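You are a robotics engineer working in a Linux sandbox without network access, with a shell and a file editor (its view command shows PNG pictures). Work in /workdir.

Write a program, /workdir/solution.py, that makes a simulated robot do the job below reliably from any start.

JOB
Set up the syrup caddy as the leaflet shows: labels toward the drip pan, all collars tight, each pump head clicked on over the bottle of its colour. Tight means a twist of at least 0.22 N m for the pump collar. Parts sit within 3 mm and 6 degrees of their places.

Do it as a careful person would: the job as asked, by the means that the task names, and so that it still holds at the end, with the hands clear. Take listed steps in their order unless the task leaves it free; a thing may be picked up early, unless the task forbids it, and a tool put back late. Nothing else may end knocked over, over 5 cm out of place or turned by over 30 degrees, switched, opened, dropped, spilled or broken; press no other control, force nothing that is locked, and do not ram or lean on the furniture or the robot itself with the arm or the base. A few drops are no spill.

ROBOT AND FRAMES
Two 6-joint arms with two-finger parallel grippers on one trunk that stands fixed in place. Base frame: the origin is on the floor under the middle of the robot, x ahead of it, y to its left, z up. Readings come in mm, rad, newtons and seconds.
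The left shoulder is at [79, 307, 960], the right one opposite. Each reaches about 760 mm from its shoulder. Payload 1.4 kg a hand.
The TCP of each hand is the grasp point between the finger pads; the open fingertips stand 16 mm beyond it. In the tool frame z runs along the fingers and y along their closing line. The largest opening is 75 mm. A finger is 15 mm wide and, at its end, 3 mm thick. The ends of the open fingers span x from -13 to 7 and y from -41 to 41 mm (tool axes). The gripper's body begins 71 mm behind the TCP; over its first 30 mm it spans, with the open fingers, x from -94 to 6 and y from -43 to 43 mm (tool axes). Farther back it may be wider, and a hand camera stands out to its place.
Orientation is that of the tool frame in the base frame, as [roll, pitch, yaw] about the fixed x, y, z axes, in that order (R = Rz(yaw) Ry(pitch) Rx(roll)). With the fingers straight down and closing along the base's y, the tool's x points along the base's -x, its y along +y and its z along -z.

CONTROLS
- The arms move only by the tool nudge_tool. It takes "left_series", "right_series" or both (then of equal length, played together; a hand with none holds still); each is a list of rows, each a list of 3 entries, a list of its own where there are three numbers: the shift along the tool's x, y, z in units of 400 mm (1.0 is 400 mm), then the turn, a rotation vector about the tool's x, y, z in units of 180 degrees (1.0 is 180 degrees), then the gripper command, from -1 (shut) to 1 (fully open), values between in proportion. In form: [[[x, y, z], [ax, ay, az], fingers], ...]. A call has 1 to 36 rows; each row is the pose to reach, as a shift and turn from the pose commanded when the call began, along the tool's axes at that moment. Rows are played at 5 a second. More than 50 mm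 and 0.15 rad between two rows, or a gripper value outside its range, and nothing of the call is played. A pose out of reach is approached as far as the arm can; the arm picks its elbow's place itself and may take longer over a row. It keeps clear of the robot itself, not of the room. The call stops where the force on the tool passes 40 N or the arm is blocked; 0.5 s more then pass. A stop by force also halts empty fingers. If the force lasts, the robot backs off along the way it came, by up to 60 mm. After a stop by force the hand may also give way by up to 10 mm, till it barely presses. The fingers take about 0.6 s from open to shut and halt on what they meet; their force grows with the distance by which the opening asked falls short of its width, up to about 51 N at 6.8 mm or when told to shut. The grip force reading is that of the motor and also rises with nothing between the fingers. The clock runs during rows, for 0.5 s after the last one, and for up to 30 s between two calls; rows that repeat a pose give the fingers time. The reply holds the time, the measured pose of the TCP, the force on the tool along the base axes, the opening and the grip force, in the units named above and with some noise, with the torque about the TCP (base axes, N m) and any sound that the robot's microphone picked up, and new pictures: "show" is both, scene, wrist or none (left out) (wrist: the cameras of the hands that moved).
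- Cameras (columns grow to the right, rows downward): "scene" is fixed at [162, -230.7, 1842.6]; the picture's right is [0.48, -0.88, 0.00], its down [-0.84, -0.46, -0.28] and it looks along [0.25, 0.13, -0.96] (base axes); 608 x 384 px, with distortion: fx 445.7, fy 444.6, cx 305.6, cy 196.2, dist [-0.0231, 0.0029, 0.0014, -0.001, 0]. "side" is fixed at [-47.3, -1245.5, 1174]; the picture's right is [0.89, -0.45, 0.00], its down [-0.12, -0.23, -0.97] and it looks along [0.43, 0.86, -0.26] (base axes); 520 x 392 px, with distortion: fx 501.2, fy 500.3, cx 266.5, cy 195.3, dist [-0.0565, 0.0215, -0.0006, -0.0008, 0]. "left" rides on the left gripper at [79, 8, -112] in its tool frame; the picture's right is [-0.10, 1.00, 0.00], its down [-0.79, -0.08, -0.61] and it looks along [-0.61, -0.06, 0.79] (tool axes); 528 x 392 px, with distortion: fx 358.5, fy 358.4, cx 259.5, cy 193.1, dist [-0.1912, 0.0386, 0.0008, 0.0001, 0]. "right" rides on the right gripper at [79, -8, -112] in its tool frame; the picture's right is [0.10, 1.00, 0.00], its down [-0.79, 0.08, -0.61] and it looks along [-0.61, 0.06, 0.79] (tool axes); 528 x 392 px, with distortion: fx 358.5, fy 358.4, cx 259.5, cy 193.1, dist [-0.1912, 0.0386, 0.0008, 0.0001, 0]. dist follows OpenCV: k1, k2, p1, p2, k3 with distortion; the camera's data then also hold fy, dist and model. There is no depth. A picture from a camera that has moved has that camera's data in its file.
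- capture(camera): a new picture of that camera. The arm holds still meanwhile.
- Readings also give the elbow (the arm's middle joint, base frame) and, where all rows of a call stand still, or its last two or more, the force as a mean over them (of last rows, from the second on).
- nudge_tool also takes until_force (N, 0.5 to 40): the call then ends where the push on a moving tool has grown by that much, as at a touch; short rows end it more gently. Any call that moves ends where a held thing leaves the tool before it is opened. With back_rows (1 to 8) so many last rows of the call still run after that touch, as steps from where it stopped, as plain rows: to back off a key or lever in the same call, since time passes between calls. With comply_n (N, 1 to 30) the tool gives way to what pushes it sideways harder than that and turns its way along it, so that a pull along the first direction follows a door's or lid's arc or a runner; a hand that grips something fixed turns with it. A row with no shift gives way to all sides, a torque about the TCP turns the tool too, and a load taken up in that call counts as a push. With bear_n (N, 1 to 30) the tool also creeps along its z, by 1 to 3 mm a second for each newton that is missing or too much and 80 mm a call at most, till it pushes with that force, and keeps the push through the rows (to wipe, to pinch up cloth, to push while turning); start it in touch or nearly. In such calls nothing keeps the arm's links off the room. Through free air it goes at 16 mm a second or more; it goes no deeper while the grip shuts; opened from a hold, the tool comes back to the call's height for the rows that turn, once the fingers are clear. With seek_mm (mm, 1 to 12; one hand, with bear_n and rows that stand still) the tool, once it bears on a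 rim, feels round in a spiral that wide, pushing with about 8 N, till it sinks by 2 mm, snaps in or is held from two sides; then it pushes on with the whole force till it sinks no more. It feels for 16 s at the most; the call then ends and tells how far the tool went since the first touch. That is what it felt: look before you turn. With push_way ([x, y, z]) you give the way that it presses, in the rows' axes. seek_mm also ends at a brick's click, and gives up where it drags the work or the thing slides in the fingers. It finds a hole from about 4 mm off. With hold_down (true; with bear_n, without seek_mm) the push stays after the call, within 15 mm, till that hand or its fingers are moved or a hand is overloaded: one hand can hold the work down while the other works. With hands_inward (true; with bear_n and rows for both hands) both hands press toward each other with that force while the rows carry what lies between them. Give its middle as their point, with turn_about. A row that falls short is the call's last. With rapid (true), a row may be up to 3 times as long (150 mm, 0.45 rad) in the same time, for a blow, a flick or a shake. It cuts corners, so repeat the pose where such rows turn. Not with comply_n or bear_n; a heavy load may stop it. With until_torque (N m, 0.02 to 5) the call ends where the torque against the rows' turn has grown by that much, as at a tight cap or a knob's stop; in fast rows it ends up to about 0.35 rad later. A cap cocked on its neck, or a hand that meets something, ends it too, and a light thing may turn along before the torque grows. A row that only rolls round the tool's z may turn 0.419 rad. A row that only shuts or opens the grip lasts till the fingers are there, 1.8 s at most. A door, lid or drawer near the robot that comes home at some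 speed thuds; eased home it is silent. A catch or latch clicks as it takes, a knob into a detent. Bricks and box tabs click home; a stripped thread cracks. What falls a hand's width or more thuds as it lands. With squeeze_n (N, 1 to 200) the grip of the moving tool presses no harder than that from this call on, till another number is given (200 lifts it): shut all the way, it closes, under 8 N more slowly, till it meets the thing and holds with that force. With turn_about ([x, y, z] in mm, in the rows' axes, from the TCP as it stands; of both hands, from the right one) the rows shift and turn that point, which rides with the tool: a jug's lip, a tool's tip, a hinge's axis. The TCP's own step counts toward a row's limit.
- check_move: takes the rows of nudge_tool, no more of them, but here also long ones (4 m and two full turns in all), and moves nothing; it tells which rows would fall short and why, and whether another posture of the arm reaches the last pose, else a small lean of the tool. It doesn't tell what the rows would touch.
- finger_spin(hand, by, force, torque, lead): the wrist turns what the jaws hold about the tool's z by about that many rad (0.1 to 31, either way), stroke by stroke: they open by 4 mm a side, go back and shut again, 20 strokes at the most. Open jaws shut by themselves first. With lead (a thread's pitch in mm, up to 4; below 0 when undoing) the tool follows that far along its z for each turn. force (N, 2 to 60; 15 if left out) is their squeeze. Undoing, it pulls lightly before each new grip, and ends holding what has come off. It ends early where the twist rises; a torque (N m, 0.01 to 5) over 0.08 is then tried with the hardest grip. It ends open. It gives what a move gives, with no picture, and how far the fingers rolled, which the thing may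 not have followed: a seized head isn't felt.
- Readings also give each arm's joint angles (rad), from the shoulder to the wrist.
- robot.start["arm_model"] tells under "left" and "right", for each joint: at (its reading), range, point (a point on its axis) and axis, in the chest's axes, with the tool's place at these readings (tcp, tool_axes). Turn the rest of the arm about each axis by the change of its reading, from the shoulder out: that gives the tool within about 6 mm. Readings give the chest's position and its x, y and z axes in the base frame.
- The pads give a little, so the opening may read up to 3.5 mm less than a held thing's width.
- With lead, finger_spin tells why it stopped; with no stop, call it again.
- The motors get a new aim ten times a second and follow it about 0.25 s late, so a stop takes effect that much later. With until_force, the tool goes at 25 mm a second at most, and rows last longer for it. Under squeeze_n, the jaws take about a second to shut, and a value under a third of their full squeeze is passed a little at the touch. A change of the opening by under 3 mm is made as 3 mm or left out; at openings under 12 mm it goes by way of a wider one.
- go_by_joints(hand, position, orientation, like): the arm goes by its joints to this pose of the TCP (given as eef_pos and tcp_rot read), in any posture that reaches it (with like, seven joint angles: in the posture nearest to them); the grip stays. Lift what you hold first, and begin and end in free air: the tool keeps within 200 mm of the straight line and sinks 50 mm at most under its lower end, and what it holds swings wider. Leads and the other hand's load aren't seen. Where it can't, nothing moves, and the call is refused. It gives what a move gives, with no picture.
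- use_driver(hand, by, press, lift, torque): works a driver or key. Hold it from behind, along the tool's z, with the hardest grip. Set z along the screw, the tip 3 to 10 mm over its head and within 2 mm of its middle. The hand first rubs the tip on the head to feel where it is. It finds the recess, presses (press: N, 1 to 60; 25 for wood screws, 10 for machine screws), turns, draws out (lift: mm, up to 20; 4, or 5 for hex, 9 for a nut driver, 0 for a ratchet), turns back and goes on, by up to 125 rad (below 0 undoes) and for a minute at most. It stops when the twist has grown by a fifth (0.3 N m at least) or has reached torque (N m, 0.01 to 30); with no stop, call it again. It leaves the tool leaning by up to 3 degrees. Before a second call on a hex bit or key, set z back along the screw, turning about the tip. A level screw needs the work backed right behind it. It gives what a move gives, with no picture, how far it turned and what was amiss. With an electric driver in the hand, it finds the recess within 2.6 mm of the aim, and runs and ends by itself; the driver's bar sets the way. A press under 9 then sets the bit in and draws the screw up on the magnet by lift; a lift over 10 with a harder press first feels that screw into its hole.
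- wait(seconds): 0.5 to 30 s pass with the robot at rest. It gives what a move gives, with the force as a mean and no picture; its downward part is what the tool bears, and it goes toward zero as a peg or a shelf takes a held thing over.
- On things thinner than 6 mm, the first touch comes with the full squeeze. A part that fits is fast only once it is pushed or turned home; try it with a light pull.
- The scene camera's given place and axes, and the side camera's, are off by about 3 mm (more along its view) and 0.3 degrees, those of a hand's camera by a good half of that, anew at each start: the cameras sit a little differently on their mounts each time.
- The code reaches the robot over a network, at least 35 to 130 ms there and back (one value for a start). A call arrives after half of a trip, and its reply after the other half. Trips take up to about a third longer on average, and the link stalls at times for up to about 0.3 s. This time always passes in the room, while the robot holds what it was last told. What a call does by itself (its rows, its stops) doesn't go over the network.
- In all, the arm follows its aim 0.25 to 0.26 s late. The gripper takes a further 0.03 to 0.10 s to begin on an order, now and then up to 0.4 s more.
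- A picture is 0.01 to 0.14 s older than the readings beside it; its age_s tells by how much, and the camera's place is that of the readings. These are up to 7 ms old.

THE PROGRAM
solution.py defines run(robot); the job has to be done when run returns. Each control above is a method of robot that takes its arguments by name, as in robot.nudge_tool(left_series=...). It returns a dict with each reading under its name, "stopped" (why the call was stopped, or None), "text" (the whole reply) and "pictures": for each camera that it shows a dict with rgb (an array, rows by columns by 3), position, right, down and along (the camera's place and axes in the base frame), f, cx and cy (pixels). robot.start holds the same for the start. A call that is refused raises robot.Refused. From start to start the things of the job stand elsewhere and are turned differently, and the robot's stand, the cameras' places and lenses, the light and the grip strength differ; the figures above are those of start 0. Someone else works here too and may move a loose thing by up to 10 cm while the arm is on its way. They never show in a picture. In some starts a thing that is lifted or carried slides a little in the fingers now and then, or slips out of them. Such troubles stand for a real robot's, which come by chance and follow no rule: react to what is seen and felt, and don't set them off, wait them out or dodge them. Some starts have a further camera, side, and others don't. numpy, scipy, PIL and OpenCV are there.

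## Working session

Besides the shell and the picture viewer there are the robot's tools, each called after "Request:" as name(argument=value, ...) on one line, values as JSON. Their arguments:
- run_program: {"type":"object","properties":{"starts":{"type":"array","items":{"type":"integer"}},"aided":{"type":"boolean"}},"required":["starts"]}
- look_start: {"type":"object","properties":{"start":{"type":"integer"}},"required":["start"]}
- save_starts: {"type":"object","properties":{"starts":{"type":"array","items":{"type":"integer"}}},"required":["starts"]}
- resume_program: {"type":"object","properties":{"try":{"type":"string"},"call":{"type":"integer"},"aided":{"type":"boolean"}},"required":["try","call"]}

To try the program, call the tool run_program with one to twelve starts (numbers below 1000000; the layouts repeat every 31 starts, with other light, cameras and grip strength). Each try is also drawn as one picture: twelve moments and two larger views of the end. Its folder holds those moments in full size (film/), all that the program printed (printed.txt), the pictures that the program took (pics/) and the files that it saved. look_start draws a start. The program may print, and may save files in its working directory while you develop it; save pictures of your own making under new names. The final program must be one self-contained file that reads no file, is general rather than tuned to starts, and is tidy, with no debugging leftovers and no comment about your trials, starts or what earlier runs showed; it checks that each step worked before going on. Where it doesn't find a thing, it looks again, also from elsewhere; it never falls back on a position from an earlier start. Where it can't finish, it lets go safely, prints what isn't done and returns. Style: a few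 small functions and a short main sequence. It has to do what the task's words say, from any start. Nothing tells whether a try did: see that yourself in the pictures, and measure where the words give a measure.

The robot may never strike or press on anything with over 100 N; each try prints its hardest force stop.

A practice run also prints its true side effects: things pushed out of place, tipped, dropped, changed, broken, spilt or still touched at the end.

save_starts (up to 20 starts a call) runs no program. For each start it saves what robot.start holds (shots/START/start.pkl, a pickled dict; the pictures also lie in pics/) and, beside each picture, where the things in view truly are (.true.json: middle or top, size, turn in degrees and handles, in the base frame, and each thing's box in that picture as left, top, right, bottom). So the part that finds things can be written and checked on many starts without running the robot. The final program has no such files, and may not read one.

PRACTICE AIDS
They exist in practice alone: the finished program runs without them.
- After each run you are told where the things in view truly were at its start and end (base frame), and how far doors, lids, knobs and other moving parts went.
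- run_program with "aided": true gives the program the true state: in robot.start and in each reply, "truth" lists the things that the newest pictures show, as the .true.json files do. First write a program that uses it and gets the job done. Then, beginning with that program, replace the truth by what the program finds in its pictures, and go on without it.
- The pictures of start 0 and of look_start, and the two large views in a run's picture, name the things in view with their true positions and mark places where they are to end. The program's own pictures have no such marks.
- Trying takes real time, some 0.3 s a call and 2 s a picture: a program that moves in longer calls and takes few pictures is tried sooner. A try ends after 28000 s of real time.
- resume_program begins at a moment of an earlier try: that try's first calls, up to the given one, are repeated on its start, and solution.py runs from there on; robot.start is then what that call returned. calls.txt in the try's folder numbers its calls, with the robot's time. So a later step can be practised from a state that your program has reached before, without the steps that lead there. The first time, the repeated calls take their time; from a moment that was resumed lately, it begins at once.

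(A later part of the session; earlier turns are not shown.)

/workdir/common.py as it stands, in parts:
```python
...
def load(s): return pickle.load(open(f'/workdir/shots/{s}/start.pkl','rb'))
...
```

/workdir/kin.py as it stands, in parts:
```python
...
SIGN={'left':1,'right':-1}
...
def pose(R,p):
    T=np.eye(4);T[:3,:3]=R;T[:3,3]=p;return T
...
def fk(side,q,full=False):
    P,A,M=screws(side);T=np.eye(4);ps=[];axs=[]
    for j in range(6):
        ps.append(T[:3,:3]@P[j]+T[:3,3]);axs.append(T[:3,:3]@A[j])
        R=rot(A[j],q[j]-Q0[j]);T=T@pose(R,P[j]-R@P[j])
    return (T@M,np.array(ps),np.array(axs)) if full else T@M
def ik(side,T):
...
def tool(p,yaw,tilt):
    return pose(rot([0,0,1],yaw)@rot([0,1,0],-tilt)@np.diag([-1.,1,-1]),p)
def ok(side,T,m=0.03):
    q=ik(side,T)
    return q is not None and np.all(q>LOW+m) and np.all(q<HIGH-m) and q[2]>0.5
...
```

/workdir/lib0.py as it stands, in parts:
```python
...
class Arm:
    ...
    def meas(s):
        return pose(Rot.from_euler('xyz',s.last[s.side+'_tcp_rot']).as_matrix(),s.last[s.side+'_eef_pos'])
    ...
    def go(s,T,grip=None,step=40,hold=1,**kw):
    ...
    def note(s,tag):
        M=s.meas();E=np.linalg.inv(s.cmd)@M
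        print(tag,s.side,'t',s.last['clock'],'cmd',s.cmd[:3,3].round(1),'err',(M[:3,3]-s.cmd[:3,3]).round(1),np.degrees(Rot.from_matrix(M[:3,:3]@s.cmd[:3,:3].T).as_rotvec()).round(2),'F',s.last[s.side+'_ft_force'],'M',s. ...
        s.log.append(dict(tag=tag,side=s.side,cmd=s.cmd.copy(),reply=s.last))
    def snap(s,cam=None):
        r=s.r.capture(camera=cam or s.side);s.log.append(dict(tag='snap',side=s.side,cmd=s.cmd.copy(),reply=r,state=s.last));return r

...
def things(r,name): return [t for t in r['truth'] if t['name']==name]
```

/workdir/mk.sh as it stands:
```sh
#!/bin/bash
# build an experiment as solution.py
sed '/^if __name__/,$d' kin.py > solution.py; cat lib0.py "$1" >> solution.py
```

View /workdir/view/a.png

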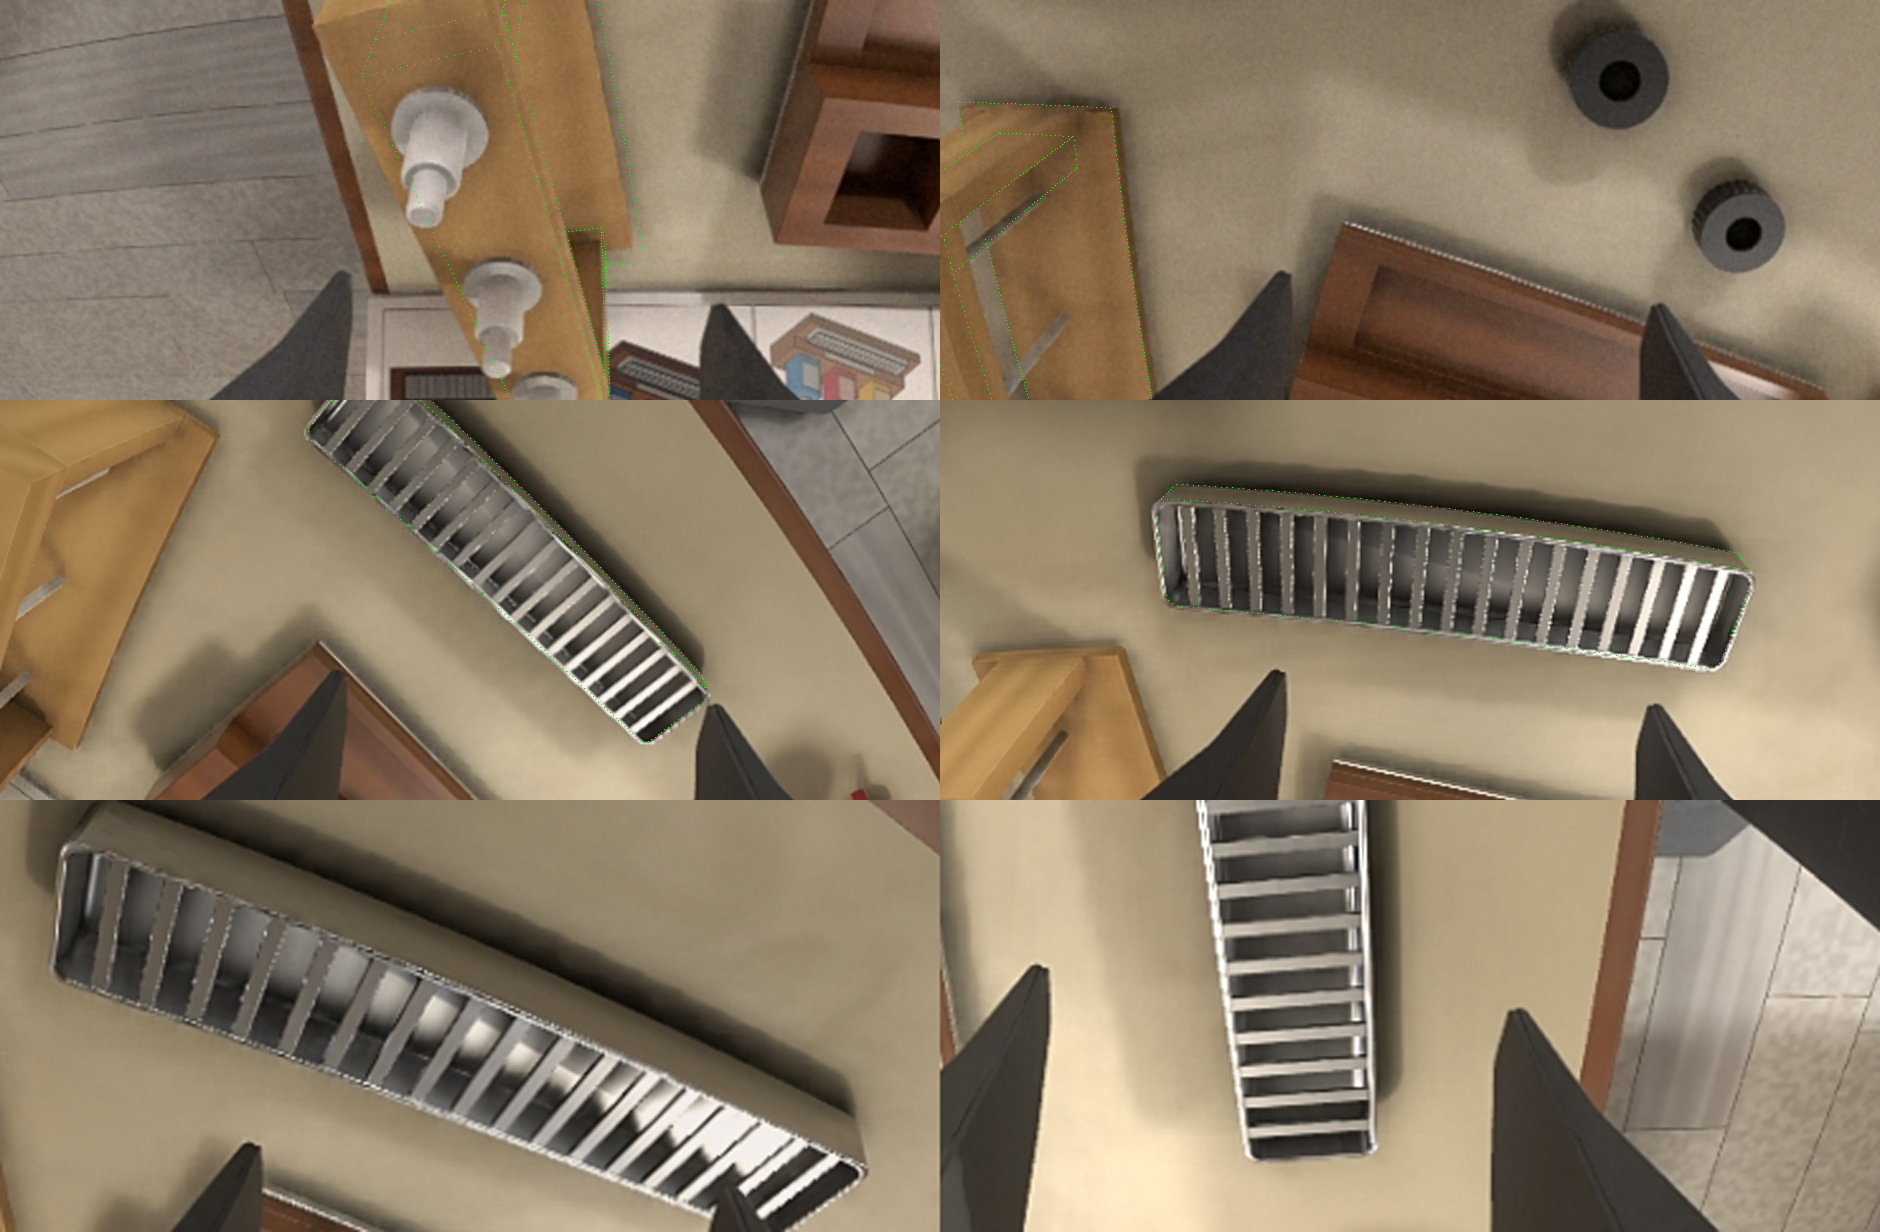

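```bash
cd /workdir; cat >> lib0.py <<'E'
LAG=np.array([5,14,11,11,9,8])/1000
def settle(A,T,n=3):
    side=A.side;qt=ik(side,T);sg=np.sign(qt-ik(side,A.meas()));qc=qt+LAG*sg
    A.go(fk(side,qc));A.log[-1].update(qt=qt,qc=qc,it=0)
    for it in range(n):
        q=ik(side,A.meas());e=qt-q
        qc=np.where(np.abs(e)<0.001,qc,np.where(np.sign(e)==np.sign(qc-q),qc+e,qt+LAG*np.sign(e)))
        A.go(fk(side,qc),hold=0);A.log[-1].update(qt=qt,qc=qc,it=it+1)
def sync(A,T):
    A.last=A.r.go_by_joints(hand=A.side,position=list(T[:3,3]),orientation=list(Rot.from_matrix(T[:3,:3]).as_euler('xyz')));A.cmd=T;A.note('sync')
E
cat > e4.py <<'E'
def run(robot):
    log=[];rng=np.random.default_rng(1)
    R=Arm(robot,'right',log);L=Arm(robot,'left',log);d=np.radians
    try:
        sync(R,tool([200,-500,1000],d(-50),0));sync(L,tool([200,500,1000],d(50),0));print(L.last['text'])
        r=R.snap('scene');c=np.array(things(r,'syrup caddy')[0]['centre'])
        for A in (R,L):
            s=SIGN[A.side];n=0
            A.go(tool([330,250*s,1000],0,0))
            while n<24:
                tg=c+[rng.uniform(-120,20),rng.uniform(-80,80)+(120 if s>0 else 0),0]
                T=tool([0,0,0],d(rng.uniform(-100,100)),d(rng.uniform(0,40)));a=d(37.6-rng.uniform(12,22))
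                p=np.array([79,8*s,-112])+rng.uniform(230,420)*np.array([-np.sin(a),0,np.cos(a)]);T[:3,3]=tg-T[:3,:3]@p
                if not ok(A.side,T,0.12) or T[2,3]<905 or T[2,3]>1020 or T[0,3]<250: continue
                if abs(ik(A.side,T)[5])>1.7 or T[0,3]>c[0]+30: continue
                n+=1;settle(A,T);A.snap()
            A.go(tool([330,250*s,1000],0,0))
            if A is R:
                T=tool([400,-150,900],d(10),d(20))
                R.go(tool([400,-150,1000],d(10),d(20)))
                for g in (0.2,-0.4,-1,1): R.go(R.cmd,grip=g,hold=3);R.snap()
            else:
                for g in (0.2,-0.4,-1,1): L.go(L.cmd,grip=g,hold=3);L.snap()
            A.go(tool([200,500*s,1000],d(50*s),0))
    finally:
        pickle.dump(log,open('log.pkl','wb'))
E
./mk.sh e4.py
```

```text
(no output)
```

Request:
run_program(starts=[9,27,7], aided=true)

```text
start 9: the program ran to its end; ended at 260 s after 266 calls; force stops 0; side effects: none; picture: runs/009_start9/film.png
truly, at the start (base frame, mm): syrup caddy middle [452.0, -131.0, 761.0], turned -99.0 degrees; yellow syrup bottle middle [552.0, 50.0, 803.0], turned -26.0 degrees; syrup pump middle [383.0, -374.0, 819.0], turned -88.0 degrees; red syrup bottle middle [527.0, 262.0, 803.0], turned -74.0 degrees; syrup pump middle [443.0, -373.0, 819.0], turned -88.0 degrees; blue syrup bottle middle [554.0, 159.0, 803.0], turned -146.0 degrees; syrup pump middle [503.0, -371.0, 819.0], turned -88.0 degrees; steel drip pan middle [313.0, -164.0, 749.0], turned -94.0 degrees; pump collar middle [295.0, 221.0, 748.0], turned 93.0 degrees; yellow pump head middle [411.0, 72.0, 752.0], turned 128.0 degrees; pump collar middle [405.0, 167.0, 748.0], turned -90.0 degrees; red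 pump head middle [314.0, 86.0, 752.0], turned -76.0 degrees; pump collar middle [457.0, 272.0, 748.0], turned -147.0 degrees; blue pump head middle [368.0, 227.0, 752.0], turned 71.0 degrees; pump rack middle [443.0, -373.0, 796.0], turned 2.0 degrees; white welcome box lid flap middle [445.0, 359.0, 741.0], turned to 0.0 degrees (shut 90.0, open 0.0)
truly, at the end (base frame, mm): syrup caddy middle [452.0, -131.0, 761.0], turned -99.0 degrees; yellow syrup bottle middle [552.0, 50.0, 803.0], turned -26.0 degrees; syrup pump middle [383.0, -374.0, 819.0], turned -88.0 degrees; red syrup bottle middle [527.0, 262.0, 803.0], turned -74.0 degrees; syrup pump middle [443.0, -373.0, 819.0], turned -88.0 degrees; blue syrup bottle middle [554.0, 159.0, 803.0], turned -146.0 degrees; syrup pump middle [503.0, -371.0, 819.0], turned -88.0 degrees; steel drip pan middle [313.0, -164.0, 749.0], turned -94.0 degrees; pump collar middle [295.0, 221.0, 748.0], turned 93.0 degrees; yellow pump head middle [411.0, 72.0, 752.0], turned 128.0 degrees; pump collar middle [405.0, 167.0, 748.0], turned -90.0 degrees; red pump head middle [314.0, 86.0, 752.0], turned -76.0 degrees; pump collar middle [457.0, 272.0, 748.0], turned -147.0 degrees; blue pump head middle [368.0, 227.0, 752.0], turned 71.0 degrees; white welcome box right back ear middle [335.0, 576.0, 741.0], turned to 0.0 degrees (shut 90.0, open 0.0); white welcome box right lid wing middle [344.0, 462.0, 741.0], turned to 0.0 degrees (shut 90.0, open 0.0)
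truly, parts that move: white welcome box lid flap turns from 90 (shut) to 0 (open) degrees: 0 at the start, 0 to 0 on the way, 0 at the end; white welcome box right back ear turns from 90 (shut) to 0 (open) degrees: 0 at the start, 0 to 0 on the way, 0 at the end; white welcome box right lid wing turns from 90 (shut) to 0 (open) degrees: 0 at the start, 0 to 0 on the way, 0 at the end
0.4] err [ 0.6 -0.8 -2.9] [0.36 0.47 0.35] F [1.4, -1.9, 0.4] M [0.0, 0.05, 0.02] w 75.1 0.1
go left t 235.7 cmd [335.  163.9 950.5] err [ 1.6 -1.8  0.3] [-0.03 -0.47  0.23] F [-1.8, -0.4, 0.0] M [0.02, -0.04, 0.05] w 75.1 0.1
go left t 236.5 cmd [334.2 167.8 944.3] err [-2.3 -1.5 -1.7] [-0.36  0.19 -0.16] F [-3.1, 1.0, -1.8] M [-0.03, -0.04, -0.03] w 75.1 0.0
go left t 237.2 cmd [338.4 158.7 957.7] err [-4.2  4.  -8.6] [1.07 1.51 0.2 ] F [-0.4, 0.3, -0.8] M [0.03, -0.01, 0.01] w 75.1 0.0
go left t 238.0 cmd [337.8 166.  948.8] err [-2.1 -0.8  0. ] [-0.4   0.03  0.  ] F [-2.4, 0.1, -1.1] M [0.0, -0.03, 0.03] w 75.1 0.0
go left t 239.8 cmd [273.5  35.9 979. ] err [0.4 2.3 0.2] [-0.48  0.06 -0.55] F [-0.8, 2.0, -0.9] M [-0.03, -0.03, -0.04] w 75.1 0.1
go left t 240.6 cmd [276.   30.8 989.7] err [-1.   4.3 -6.7] [ 1.25  1.21 -0.32] F [0.8, -1.2, -1.0] M [-0.03, -0.01, -0.03] w 75.1 0.0
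go left t 241.3 cmd [267.2  38.2 972.7] err [ 4.8 -1.5  6.4] [-1.24 -1.32  0.73] F [-0.8, 0.7, -0.4] M [-0.04, -0.03, 0.04] w 75.1 0.0
go left t 242.2 cmd [276.2  38.1 979. ] err [-2.   0.3 -0.5] [-0.34  0.12 -0.57] F [-0.1, -0.5, 0.4] M [0.01, 0.0, -0.04] w 75.1 0.1
go left t 245.0 cmd [439.6  24.  943.4] err [-0.3  0.6  3. ] [-0.02 -0.59  0.15] F [-0.7, 0.5, 0.0] M [-0.05, -0.09, 0.02] w 75.1 0.1
go left t 245.8 cmd [442.5  19.5 944. ] err [-1.3  2.9  3.1] [-0.13  0.32 -0.06] F [-4.4, 3.1, -2.3] M [-0.03, -0.01, -0.01] w 75.1 0.1
go left t 246.5 cmd [437.7  19.6 950.4] err [ 3.2  2.5 -3. ] [0.68 0.19 0.65] F [1.1, -1.7, -1.0] M [-0.01, -0.05, 0.03] w 75.1 0.0
go left t 247.3 cmd [431.5  23.4 949.3] err [ 4.2  0.8 -5.5] [ 0.56 -0.19 -0.15] F [-0.5, 0.8, -1.5] M [-0.08, -0.08, -0.03] w 75.1 0.0
go left t 250.7 cmd [ 330.  250. 1000.] err [ 5.3 -3.4 -3.8] [-0.27 -0.4  -0.61] F [3.1, -0.7, 0.9] M [-0.02, -0.03, -0.01] w 75.1 0.0
go left t 252.2 cmd [ 330.  250. 1000.] err [ 4.8 -3.2 -3.9] [-0.27 -0.4  -0.61] F [2.5, -0.2, 1.2] M [-0.04, 0.0, -0.01] w 44.9 0.1
go left t 253.8 cmd [ 330.  250. 1000.] err [ 4.8 -2.8 -4. ] [-0.27 -0.4  -0.61] F [1.7, -1.0, 1.5] M [-0.03, -0.06, 0.0] w 22.9 0.0
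go left t 255.4 cmd [ 330.  250. 1000.] err [ 4.8 -2.8 -4. ] [-0.27 -0.4  -0.61] F [1.1, -0.4, 0.6] M [0.0, -0.04, -0.02] w 0.0 39.0
go left t 257.3 cmd [ 330.  250. 1000.] err [ 4.7 -2.7 -4. ] [-0.26 -0.4  -0.49] F [2.1, 1.1, 1.6] M [-0.04, -0.03, -0.03] w 75.1 0.1
go left t 259.7 cmd [ 200.  500. 1000.] err [ 0.3 -1.9 -1. ] [0.31 0.01 0.28] F [-0.9, -1.6, 0.0] M [0.06, 0.01, 0.03] w 75.1 0.0

start 27: the program ran to its end; ended at 264 s after 266 calls; force stops 0; side effects: none; picture: runs/009_start27/film.png
truly, at the start (base frame, mm): syrup caddy middle [481.0, -83.0, 761.0], turned -90.0 degrees; yellow syrup bottle middle [439.0, 270.0, 803.0], turned -4.0 degrees; syrup pump middle [397.0, -334.0, 819.0], turned -89.0 degrees; red syrup bottle middle [513.0, 249.0, 803.0], turned 100.0 degrees; syrup pump middle [457.0, -333.0, 819.0], turned -89.0 degrees; blue syrup bottle middle [597.0, 86.0, 803.0], turned 69.0 degrees; syrup pump middle [517.0, -332.0, 819.0], turned -89.0 degrees; steel drip pan middle [344.0, -56.0, 749.0], turned 68.0 degrees; pump collar middle [386.0, 362.0, 748.0], turned 20.0 degrees; yellow pump head middle [355.0, 114.0, 752.0], turned -170.0 degrees; pump collar middle [520.0, 341.0, 748.0], turned -91.0 degrees; red pump head middle [420.0, 110.0, 752.0], turned -44.0 degrees; pump collar middle [527.0, 137.0, 748.0], turned 114.0 degrees; blue pump head middle [412.0, 194.0, 752.0], turned -65.0 degrees; pump rack middle [457.0, -333.0, 796.0], turned 1.0 degrees; white welcome box lid flap middle [495.0, 409.0, 741.0], turned to 0.0 degrees (shut 90.0, open 0.0)
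truly, at the end (base frame, mm): syrup caddy middle [481.0, -83.0, 761.0], turned -90.0 degrees; yellow syrup bottle middle [439.0, 270.0, 803.0], turned -4.0 degrees; syrup pump middle [397.0, -334.0, 819.0], turned -89.0 degrees; red syrup bottle middle [513.0, 249.0, 803.0], turned 100.0 degrees; syrup pump middle [457.0, -333.0, 819.0], turned -89.0 degrees; blue syrup bottle middle [597.0, 86.0, 803.0], turned 69.0 degrees; syrup pump middle [517.0, -332.0, 819.0], turned -89.0 degrees; steel drip pan middle [344.0, -56.0, 749.0], turned 68.0 degrees; pump collar middle [386.0, 362.0, 748.0], turned 20.0 degrees; yellow pump head middle [355.0, 114.0, 752.0], turned -170.0 degrees; pump collar middle [520.0, 341.0, 748.0], turned -91.0 degrees; red pump head middle [420.0, 110.0, 752.0], turned -44.0 degrees; pump collar middle [527.0, 137.0, 748.0], turned 114.0 degrees; blue pump head middle [412.0, 194.0, 752.0], turned -65.0 degrees; white welcome box right lid wing middle [394.0, 512.0, 741.0], turned to 0.0 degrees (shut 90.0, open 0.0); white welcome box right back ear middle [385.0, 626.0, 741.0], turned to 0.0 degrees (shut 90.0, open 0.0)
truly, parts that move: white welcome box lid flap turns from 90 (shut) to 0 (open) degrees: 0 at the start, 0 to 0 on the way, 0 at the end; white welcome box right lid wing turns from 90 (shut) to 0 (open) degrees: 0 at the start, 0 to 0 on the way, 0 at the end; white welcome box right back ear turns from 90 (shut) to 0 (open) degrees: 0 at the start, 0 to 0 on the way, 0 at the end
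err [ 2.1 -2.7 -3.7] [-0.33  0.42  0.6 ] F [2.8, -1.0, 1.2] M [-0.03, 0.0, 0.03] w 75.0 0.1
go left t 239.3 cmd [440.3  68.5 914.4] err [-2.5  3.3  2.3] [ 0.25 -0.07  0.78] F [-1.8, 0.7, -0.8] M [0.02, 0.0, 0.0] w 75.0 0.0
go left t 240.1 cmd [443.   75.7 915. ] err [-2.2 -2.1  1.7] [-0.68 -0.02  0.13] F [-4.1, 2.6, -1.7] M [-0.01, -0.01, 0.06] w 75.0 0.0
go left t 240.9 cmd [433.2  75.8 920.2] err [ 2.7 -2.  -5. ] [-0.36  0.24 -0.15] F [2.0, -1.0, 0.6] M [-0.01, -0.03, 0.02] w 75.0 0.0
go left t 241.7 cmd [441.   76.8 927.1] err [ -3.8  -0.9 -10.5] [0.46 1.64 0.34] F [-2.3, 1.0, -0.6] M [-0.03, 0.0, 0.02] w 75.0 0.0
go left t 244.4 cmd [342.9  83.  946.3] err [ 2.7 -0.9 -3.7] [-0.14  0.29 -0.22] F [2.5, -2.7, 0.8] M [0.03, 0.02, 0.02] w 75.0 0.0
go left t 245.2 cmd [342.1  79.9 951.9] err [-0.7  2.8 -8.2] [ 0.96  0.67 -0.2 ] F [-0.8, 0.9, -1.3] M [-0.04, -0.02, -0.03] w 75.0 0.1
go left t 246.0 cmd [347.   85.4 943.8] err [-3.1 -0.6  0.2] [-0.36 -0.    0.05] F [-1.8, 0.3, -0.6] M [0.01, 0.03, 0.01] w 75.0 0.0
go left t 246.8 cmd [341.1  80.6 946.3] err [ 1.   2.  -4.4] [ 0.85  0.29 -0.19] F [2.9, -0.9, 1.2] M [0.02, -0.01, -0.03] w 75.0 0.0
go left t 248.8 cmd [ 392.5  136.5 1004.9] err [-0.3  0.5 -9. ] [0.69 0.74 0.4 ] F [-0.5, -0.1, -1.0] M [0.04, -0.02, 0.07] w 75.0 0.1
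go left t 249.6 cmd [394.1 135.  997.4] err [-1.8  0.6 -0.5] [-0.42 -0.02  0.46] F [-2.9, 1.5, -2.1] M [-0.05, -0.03, 0.01] w 75.0 0.1
go left t 250.4 cmd [393.1 136.2 999.3] err [ 1.3 -0.6 -3. ] [0.59 0.36 0.33] F [2.4, -0.6, 1.2] M [0.01, 0.04, 0.0] w 75.0 0.0
go left t 251.2 cmd [ 390.2  132.8 1004.9] err [ 1.4  1.7 -8.5] [ 0.77  0.61 -0.06] F [-0.3, 1.3, -2.2] M [0.01, -0.03, -0.04] w 75.0 0.0
go left t 253.9 cmd [ 330.  250. 1000.] err [ 4.4 -2.6 -1.3] [-0.49 -0.17 -0.78] F [1.0, -1.3, 0.3] M [-0.06, -0.04, -0.02] w 75.0 0.1
go left t 255.5 cmd [ 330.  250. 1000.] err [ 4.4 -2.3 -1.4] [-0.26 -0.17 -0.38] F [0.9, -0.4, 1.3] M [0.02, -0.03, 0.0] w 45.0 0.1
go left t 257.4 cmd [ 330.  250. 1000.] err [ 4.2 -2.1 -1.4] [-0.32 -0.17 -0.26] F [1.7, -0.5, -0.1] M [-0.02, -0.02, -0.03] w 23.1 0.0
go left t 259.1 cmd [ 330.  250. 1000.] err [ 4.2 -2.  -1.5] [-0.32 -0.17 -0.26] F [1.1, 0.1, -0.4] M [-0.02, -0.04, -0.06] w 0.0 38.5
go left t 261.0 cmd [ 330.  250. 1000.] err [ 4.2 -2.  -1.4] [-0.32 -0.06 -0.26] F [0.8, 0.3, -0.4] M [-0.04, -0.04, -0.02] w 75.0 0.0
go left t 263.5 cmd [ 200.  500. 1000.] err [-1.6 -2.6 -1.6] [0.13 0.16 0.28] F [-1.3, -1.6, -0.5] M [0.06, 0.02, 0.02] w 75.0 0.0

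start 7: the program ran to its end; ended at 255 s after 266 calls; force stops 0; side effects: none; picture: runs/009_start7/film.png
truly, at the start (base frame, mm): syrup caddy middle [545.0, -38.0, 761.0], turned -84.0 degrees; yellow syrup bottle middle [594.0, 185.0, 803.0], turned -123.0 degrees; syrup pump middle [420.0, -278.0, 819.0], turned -73.0 degrees; red syrup bottle middle [596.0, 280.0, 803.0], turned -117.0 degrees; syrup pump middle [478.0, -260.0, 819.0], turned -73.0 degrees; blue syrup bottle middle [391.0, 132.0, 803.0], turned 111.0 degrees; syrup pump middle [535.0, -243.0, 819.0], turned -73.0 degrees; steel drip pan middle [318.0, -17.0, 749.0], turned 95.0 degrees; pump collar middle [420.0, -39.0, 748.0], turned 90.0 degrees; yellow pump head middle [347.0, 214.0, 752.0], turned 123.0 degrees; pump collar middle [522.0, 139.0, 748.0], turned -80.0 degrees; red pump head middle [400.0, 339.0, 752.0], turned -146.0 degrees; pump collar middle [426.0, -98.0, 748.0], turned 84.0 degrees; blue pump head middle [426.0, 238.0, 752.0], turned -60.0 degrees; pump rack middle [478.0, -260.0, 796.0], turned 17.0 degrees; white welcome box lid flap middle [495.0, 409.0, 741.0], turned to 0.0 degrees (shut 90.0, open 0.0)
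truly, at the end (base frame, mm): syrup caddy middle [545.0, -38.0, 761.0], turned -84.0 degrees; yellow syrup bottle middle [594.0, 185.0, 803.0], turned -123.0 degrees; syrup pump middle [420.0, -278.0, 819.0], turned -73.0 degrees; red syrup bottle middle [596.0, 280.0, 803.0], turned -117.0 degrees; syrup pump middle [478.0, -260.0, 819.0], turned -73.0 degrees; blue syrup bottle middle [391.0, 132.0, 803.0], turned 111.0 degrees; syrup pump middle [535.0, -243.0, 819.0], turned -73.0 degrees; steel drip pan middle [318.0, -17.0, 749.0], turned 95.0 degrees; pump collar middle [420.0, -39.0, 748.0], turned 90.0 degrees; yellow pump head middle [347.0, 214.0, 752.0], turned 123.0 degrees; pump collar middle [522.0, 139.0, 748.0], turned -80.0 degrees; red pump head middle [400.0, 339.0, 752.0], turned -146.0 degrees; pump collar middle [426.0, -98.0, 748.0], turned 84.0 degrees; blue pump head middle [426.0, 238.0, 752.0], turned -60.0 degrees; white welcome box right lid wing middle [394.0, 512.0, 741.0], turned to 0.0 degrees (shut 90.0, open 0.0); white welcome box right back ear middle [385.0, 626.0, 741.0], turned to 0.0 degrees (shut 90.0, open 0.0)
truly, parts that move: white welcome box lid flap turns from 90 (shut) to 0 (open) degrees: 0 at the start, 0 to 0 on the way, 0 at the end; white welcome box right lid wing turns from 90 (shut) to 0 (open) degrees: 0 at the start, 0 to 0 on the way, 0 at the end; white welcome box lid turns from 90 (shut) to 0 (open) degrees: 0 at the start, 0 to 0 on the way, 0 at the end; white welcome box right back ear turns from 90 (shut) to 0 (open) degrees: 0 at the start, 0 to 0 on the way, 0 at the end
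401.  143.5 908.6] err [ 1.7 -2.4 -2.3] [-0.19 -0.05 -0.43] F [-1.9, 0.7, -0.5] M [-0.02, -0.05, 0.01] w 75.0 0.0
go left t 232.3 cmd [385.9 104.  967.2] err [0.3 1.6 0.1] [-0.17 -0.11 -0.42] F [-0.5, 1.1, -1.5] M [-0.01, -0.04, -0.03] w 75.0 0.2
go left t 233.1 cmd [384.  101.5 953.3] err [2.1 2.3 7. ] [ 0.03 -0.6  -0.11] F [0.2, 0.3, -0.4] M [0.06, 0.04, -0.04] w 75.0 0.1
go left t 233.9 cmd [384.9 105.3 952.5] err [1.4 1.1 5.8] [-0.84 -0.22  0.36] F [-0.1, -0.8, -0.6] M [0.02, -0.01, 0.02] w 75.0 0.1
go left t 234.8 cmd [385.3 102.8 958.8] err [-0.1  2.8  0.2] [-0.15 -0.05  0.17] F [-2.8, 2.0, -2.6] M [-0.01, -0.03, 0.06] w 75.0 0.1
go left t 237.6 cmd [422.9 257.1 950.4] err [-0.7 -0.2  0.9] [ 0.19 -0.15  0.26] F [-2.4, -0.6, -0.8] M [0.03, -0.05, 0.01] w 75.0 0.0
go left t 238.4 cmd [431.3 256.  948.2] err [-4.  -0.2  0.9] [-0.24  0.47 -0.09] F [1.6, 0.1, 0.9] M [0.0, 0.07, -0.05] w 75.0 0.1
go left t 239.2 cmd [432.1 257.1 948.6] err [-3.7 -0.4  0.6] [0.22 0.47 0.02] F [-0.1, -0.5, -0.3] M [0.05, 0.04, 0.0] w 75.0 0.0
go left t 239.9 cmd [431.3 256.  947.8] err [-3.   0.7  1.1] [-0.15  0.17 -0.22] F [-1.3, 0.4, -0.5] M [-0.03, 0.05, -0.05] w 75.0 0.0
go left t 241.8 cmd [366.1 129.2 988. ] err [-0.2  0.2  0.7] [-0.55 -0.53 -0.54] F [-1.1, 0.5, -1.3] M [-0.04, 0.01, -0.08] w 75.0 0.1
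go left t 242.6 cmd [366.8 129.3 979.9] err [-0.5  0.2  2. ] [-0.07 -0.91 -0.28] F [-1.4, -0.1, 0.3] M [0.02, -0.03, -0.04] w 75.0 0.0
go left t 243.3 cmd [366.9 129.5 972.8] err [0.8 0.5 4.6] [-0.58 -0.42  0.47] F [-1.5, 1.1, 0.2] M [-0.02, -0.01, 0.04] w 75.0 0.1
go left t 244.1 cmd [364.6 126.6 988. ] err [ 0.4  2.4 -7.9] [0.99 0.68 0.02] F [-0.1, 0.6, -2.9] M [-0.02, -0.05, -0.03] w 75.0 0.1
go left t 246.0 cmd [ 330.  250. 1000.] err [0.3 0.5 0.4] [ 0.2  -0.29 -0.38] F [-1.1, -0.3, -2.0] M [-0.01, -0.01, 0.01] w 75.0 0.0
go left t 247.6 cmd [ 330.  250. 1000.] err [0.2 0.6 0.5] [ 0.21 -0.29 -0.26] F [-1.0, -0.2, -0.2] M [0.05, -0.04, -0.03] w 45.0 0.0
go left t 249.2 cmd [ 330.  250. 1000.] err [0.3 0.6 0.5] [ 0.2  -0.4  -0.32] F [0.1, 0.4, 1.0] M [0.0, -0.02, 0.0] w 23.0 0.1
go left t 250.9 cmd [ 330.  250. 1000.] err [0.3 0.6 0.6] [ 0.09 -0.29 -0.21] F [-0.5, 0.1, 0.0] M [0.02, -0.03, -0.01] w 0.0 45.3
go left t 252.7 cmd [ 330.  250. 1000.] err [0.  0.5 0.8] [ 0.21 -0.29 -0.21] F [0.1, -0.5, -0.1] M [-0.03, 0.02, -0.03] w 75.0 0.1
go left t 255.2 cmd [ 200.  500. 1000.] err [-1.9 -5.1 -0.2] [-0.1   0.5  -0.01] F [-0.7, -1.8, -0.4] M [-0.02, 0.04, 0.04] w 75.0 0.1
```

```bash
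cd /workdir; ls -d runs/*; ls -l --time-style=full-iso runs/0{09,10,11}*/{solution.py,log.pkl} | cut -c30-
```

```text
runs/003_start15
runs/004_start0
runs/005_start10
runs/006_start10
runs/007_start10
runs/008_start10
runs/009_start27
runs/009_start7
runs/009_start9
3815 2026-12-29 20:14:09.493448549 +0000 runs/009_start27/log.pkl
6203 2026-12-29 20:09:10.334002771 +0000 runs/009_start27/solution.py
7885 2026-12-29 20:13:57.773448054 +0000 runs/009_start7/log.pkl
6203 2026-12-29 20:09:10.504657853 +0000 runs/009_start7/solution.py
2392 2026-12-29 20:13:54.149447902 +0000 runs/009_start9/log.pkl
6203 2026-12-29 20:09:03.467135620 +0000 runs/009_start9/solution.pyls: cannot access 'runs/010*/solution.py': No such file or directory
ls: cannot access 'runs/010*/log.pkl': No such file or directory
ls: cannot access 'runs/011*/solution.py': No such file or directory
ls: cannot access 'runs/011*/log.pkl': No such file or directory
```

```bash
cd /workdir; cat > t7.py <<'E'
from common import *
from kin import *
np.set_printoptions(precision=1,suppress=True,linewidth=190)
def Q(side,r): return ik(side,pose(Rot.from_euler('xyz',r[side+'_tcp_rot']).as_matrix(),r[side+'_eef_pos']))
rows=[]
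for run in ('009_start9','009_start27','009_start7'):
  log=pickle.load(open(f'runs/{run}/log.pkl','rb'));prev=None
  for e in log:
    if e['tag']=='snap': continue
    side=e['side'];q=Q(side,e['reply'])
    if 'it' in e: rows.append((run,side,e['it'],e['qt'],e['qc'],q,prev,np.delete(e['reply'][side+'_joint angles'],2)))
    prev=q
for it in range(4): print(it,'rms err',np.sqrt(np.mean([(r[5]-r[3])**2 for r in rows if r[2]==it],0))*1000)
print('ik-vs-read',np.std([r[5]-r[7] for r in rows],0)*1000)
# small moves: movement as a function of the demand
for j in range(6):
    d=np.array([[(r[4][j]-r[6][j])*1000,(r[5][j]-r[6][j])*1000] for r in rows if r[2]>0])
    out=[]
    for a in range(-24,24,3):
        k=(d[:,0]>=a)&(d[:,0]<a+3)
        if k.sum()>2: out.append('%d:%.1f(%.1f)'%(a+1.5,d[k,1].mean(),d[k,1].std()))
    print(j,' '.join(out))
for run in ('009_start9','009_start27','009_start7'):
  for side in SIGN:
    R=[r for r in rows if r[0]==run and r[1]==side and r[2]==0]
    print(run,side,[ '%.0f/%.0f'%tuple(np.median([(r[4][j]-r[5][j])*1000 for r in R if s*(r[5][j]-r[6][j])>0.03]) for s in(1,-1)) for j in range(6)])
E
python3 t7.py
```

```text
0 rms err [ 3.3  9.4 11.4 12.4  3.9  3.7]
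1 rms err [2.3 4.4 6.4 5.6 3.5 3.8]
2 rms err [2.7 3.8 6.  5.7 3.7 3.9]
3 rms err [2.4 3.3 5.4 5.8 3.5 3.8]
ik-vs-read [0.7 1.  1.3 1.2 0.9 1. ]
0 -13:-5.4(0.4) -10:-4.6(2.3) -7:-4.4(1.6) -4:-0.6(1.5) 1:-0.6(1.8) 4:0.7(1.5) 7:4.1(2.2) 10:4.4(2.5) 13:5.6(1.4)
1 -22:-5.6(4.6) -19:-4.0(3.0) -16:-2.7(2.5) -13:-1.7(2.8) 7:2.0(1.8) 10:2.7(2.3) 13:3.9(2.4) 16:4.9(3.0) 19:7.8(3.7) 22:9.8(3.7)
2 -22:-10.3(4.8) -19:-7.7(4.9) -16:-5.4(3.3) -13:-3.5(3.5) -10:-3.2(3.1) -4:0.3(0.7) 10:3.2(3.9) 13:5.6(4.6) 16:7.8(6.1) 19:9.7(4.4) 22:12.0(4.9)
3 -22:-15.6(5.3) -19:-9.4(2.9) -16:-8.5(4.5) -13:-7.6(4.2) -10:-2.5(2.4) 4:1.2(2.3) 7:1.5(2.1) 10:4.0(2.5) 13:7.1(3.8) 16:8.4(4.0) 19:10.3(5.2) 22:14.1(5.3)
4 -19:-12.8(2.5) -16:-9.0(3.3) -13:-5.6(2.5) -10:-4.4(2.6) -7:-0.9(2.4) 7:1.3(1.6) 10:4.6(2.6) 13:6.8(2.6) 16:8.9(3.1)
5 -16:-8.7(2.3) -13:-6.9(2.7) -10:-5.8(2.9) -7:-1.8(2.1) 7:1.7(2.4) 10:5.3(2.8) 13:7.5(2.8) 16:9.1(5.1) 19:4.6(2.2)
009_start9 left ['7/-3', '14/-13', '9/-14', '11/-9', '7/-8', '9/-6']
009_start9 right ['5/-4', '13/-7', '4/-14', '12/6', '12/-11', '6/-7']
009_start27 left ['3/-3', '13/-10', '2/-12', '10/3', '7/-7', '7/-6']
009_start27 right ['5/-2', '13/-11', '3/-12', '14/0', '9/-9', '5/-5']
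009_start7 left ['4/-4', '11/-8', '7/-12', '12/-2', '6/-6', '7/-6']
009_start7 right ['4/-4', '16/-8', '4/-20', '12/0', '7/-11', '6/-8']
```

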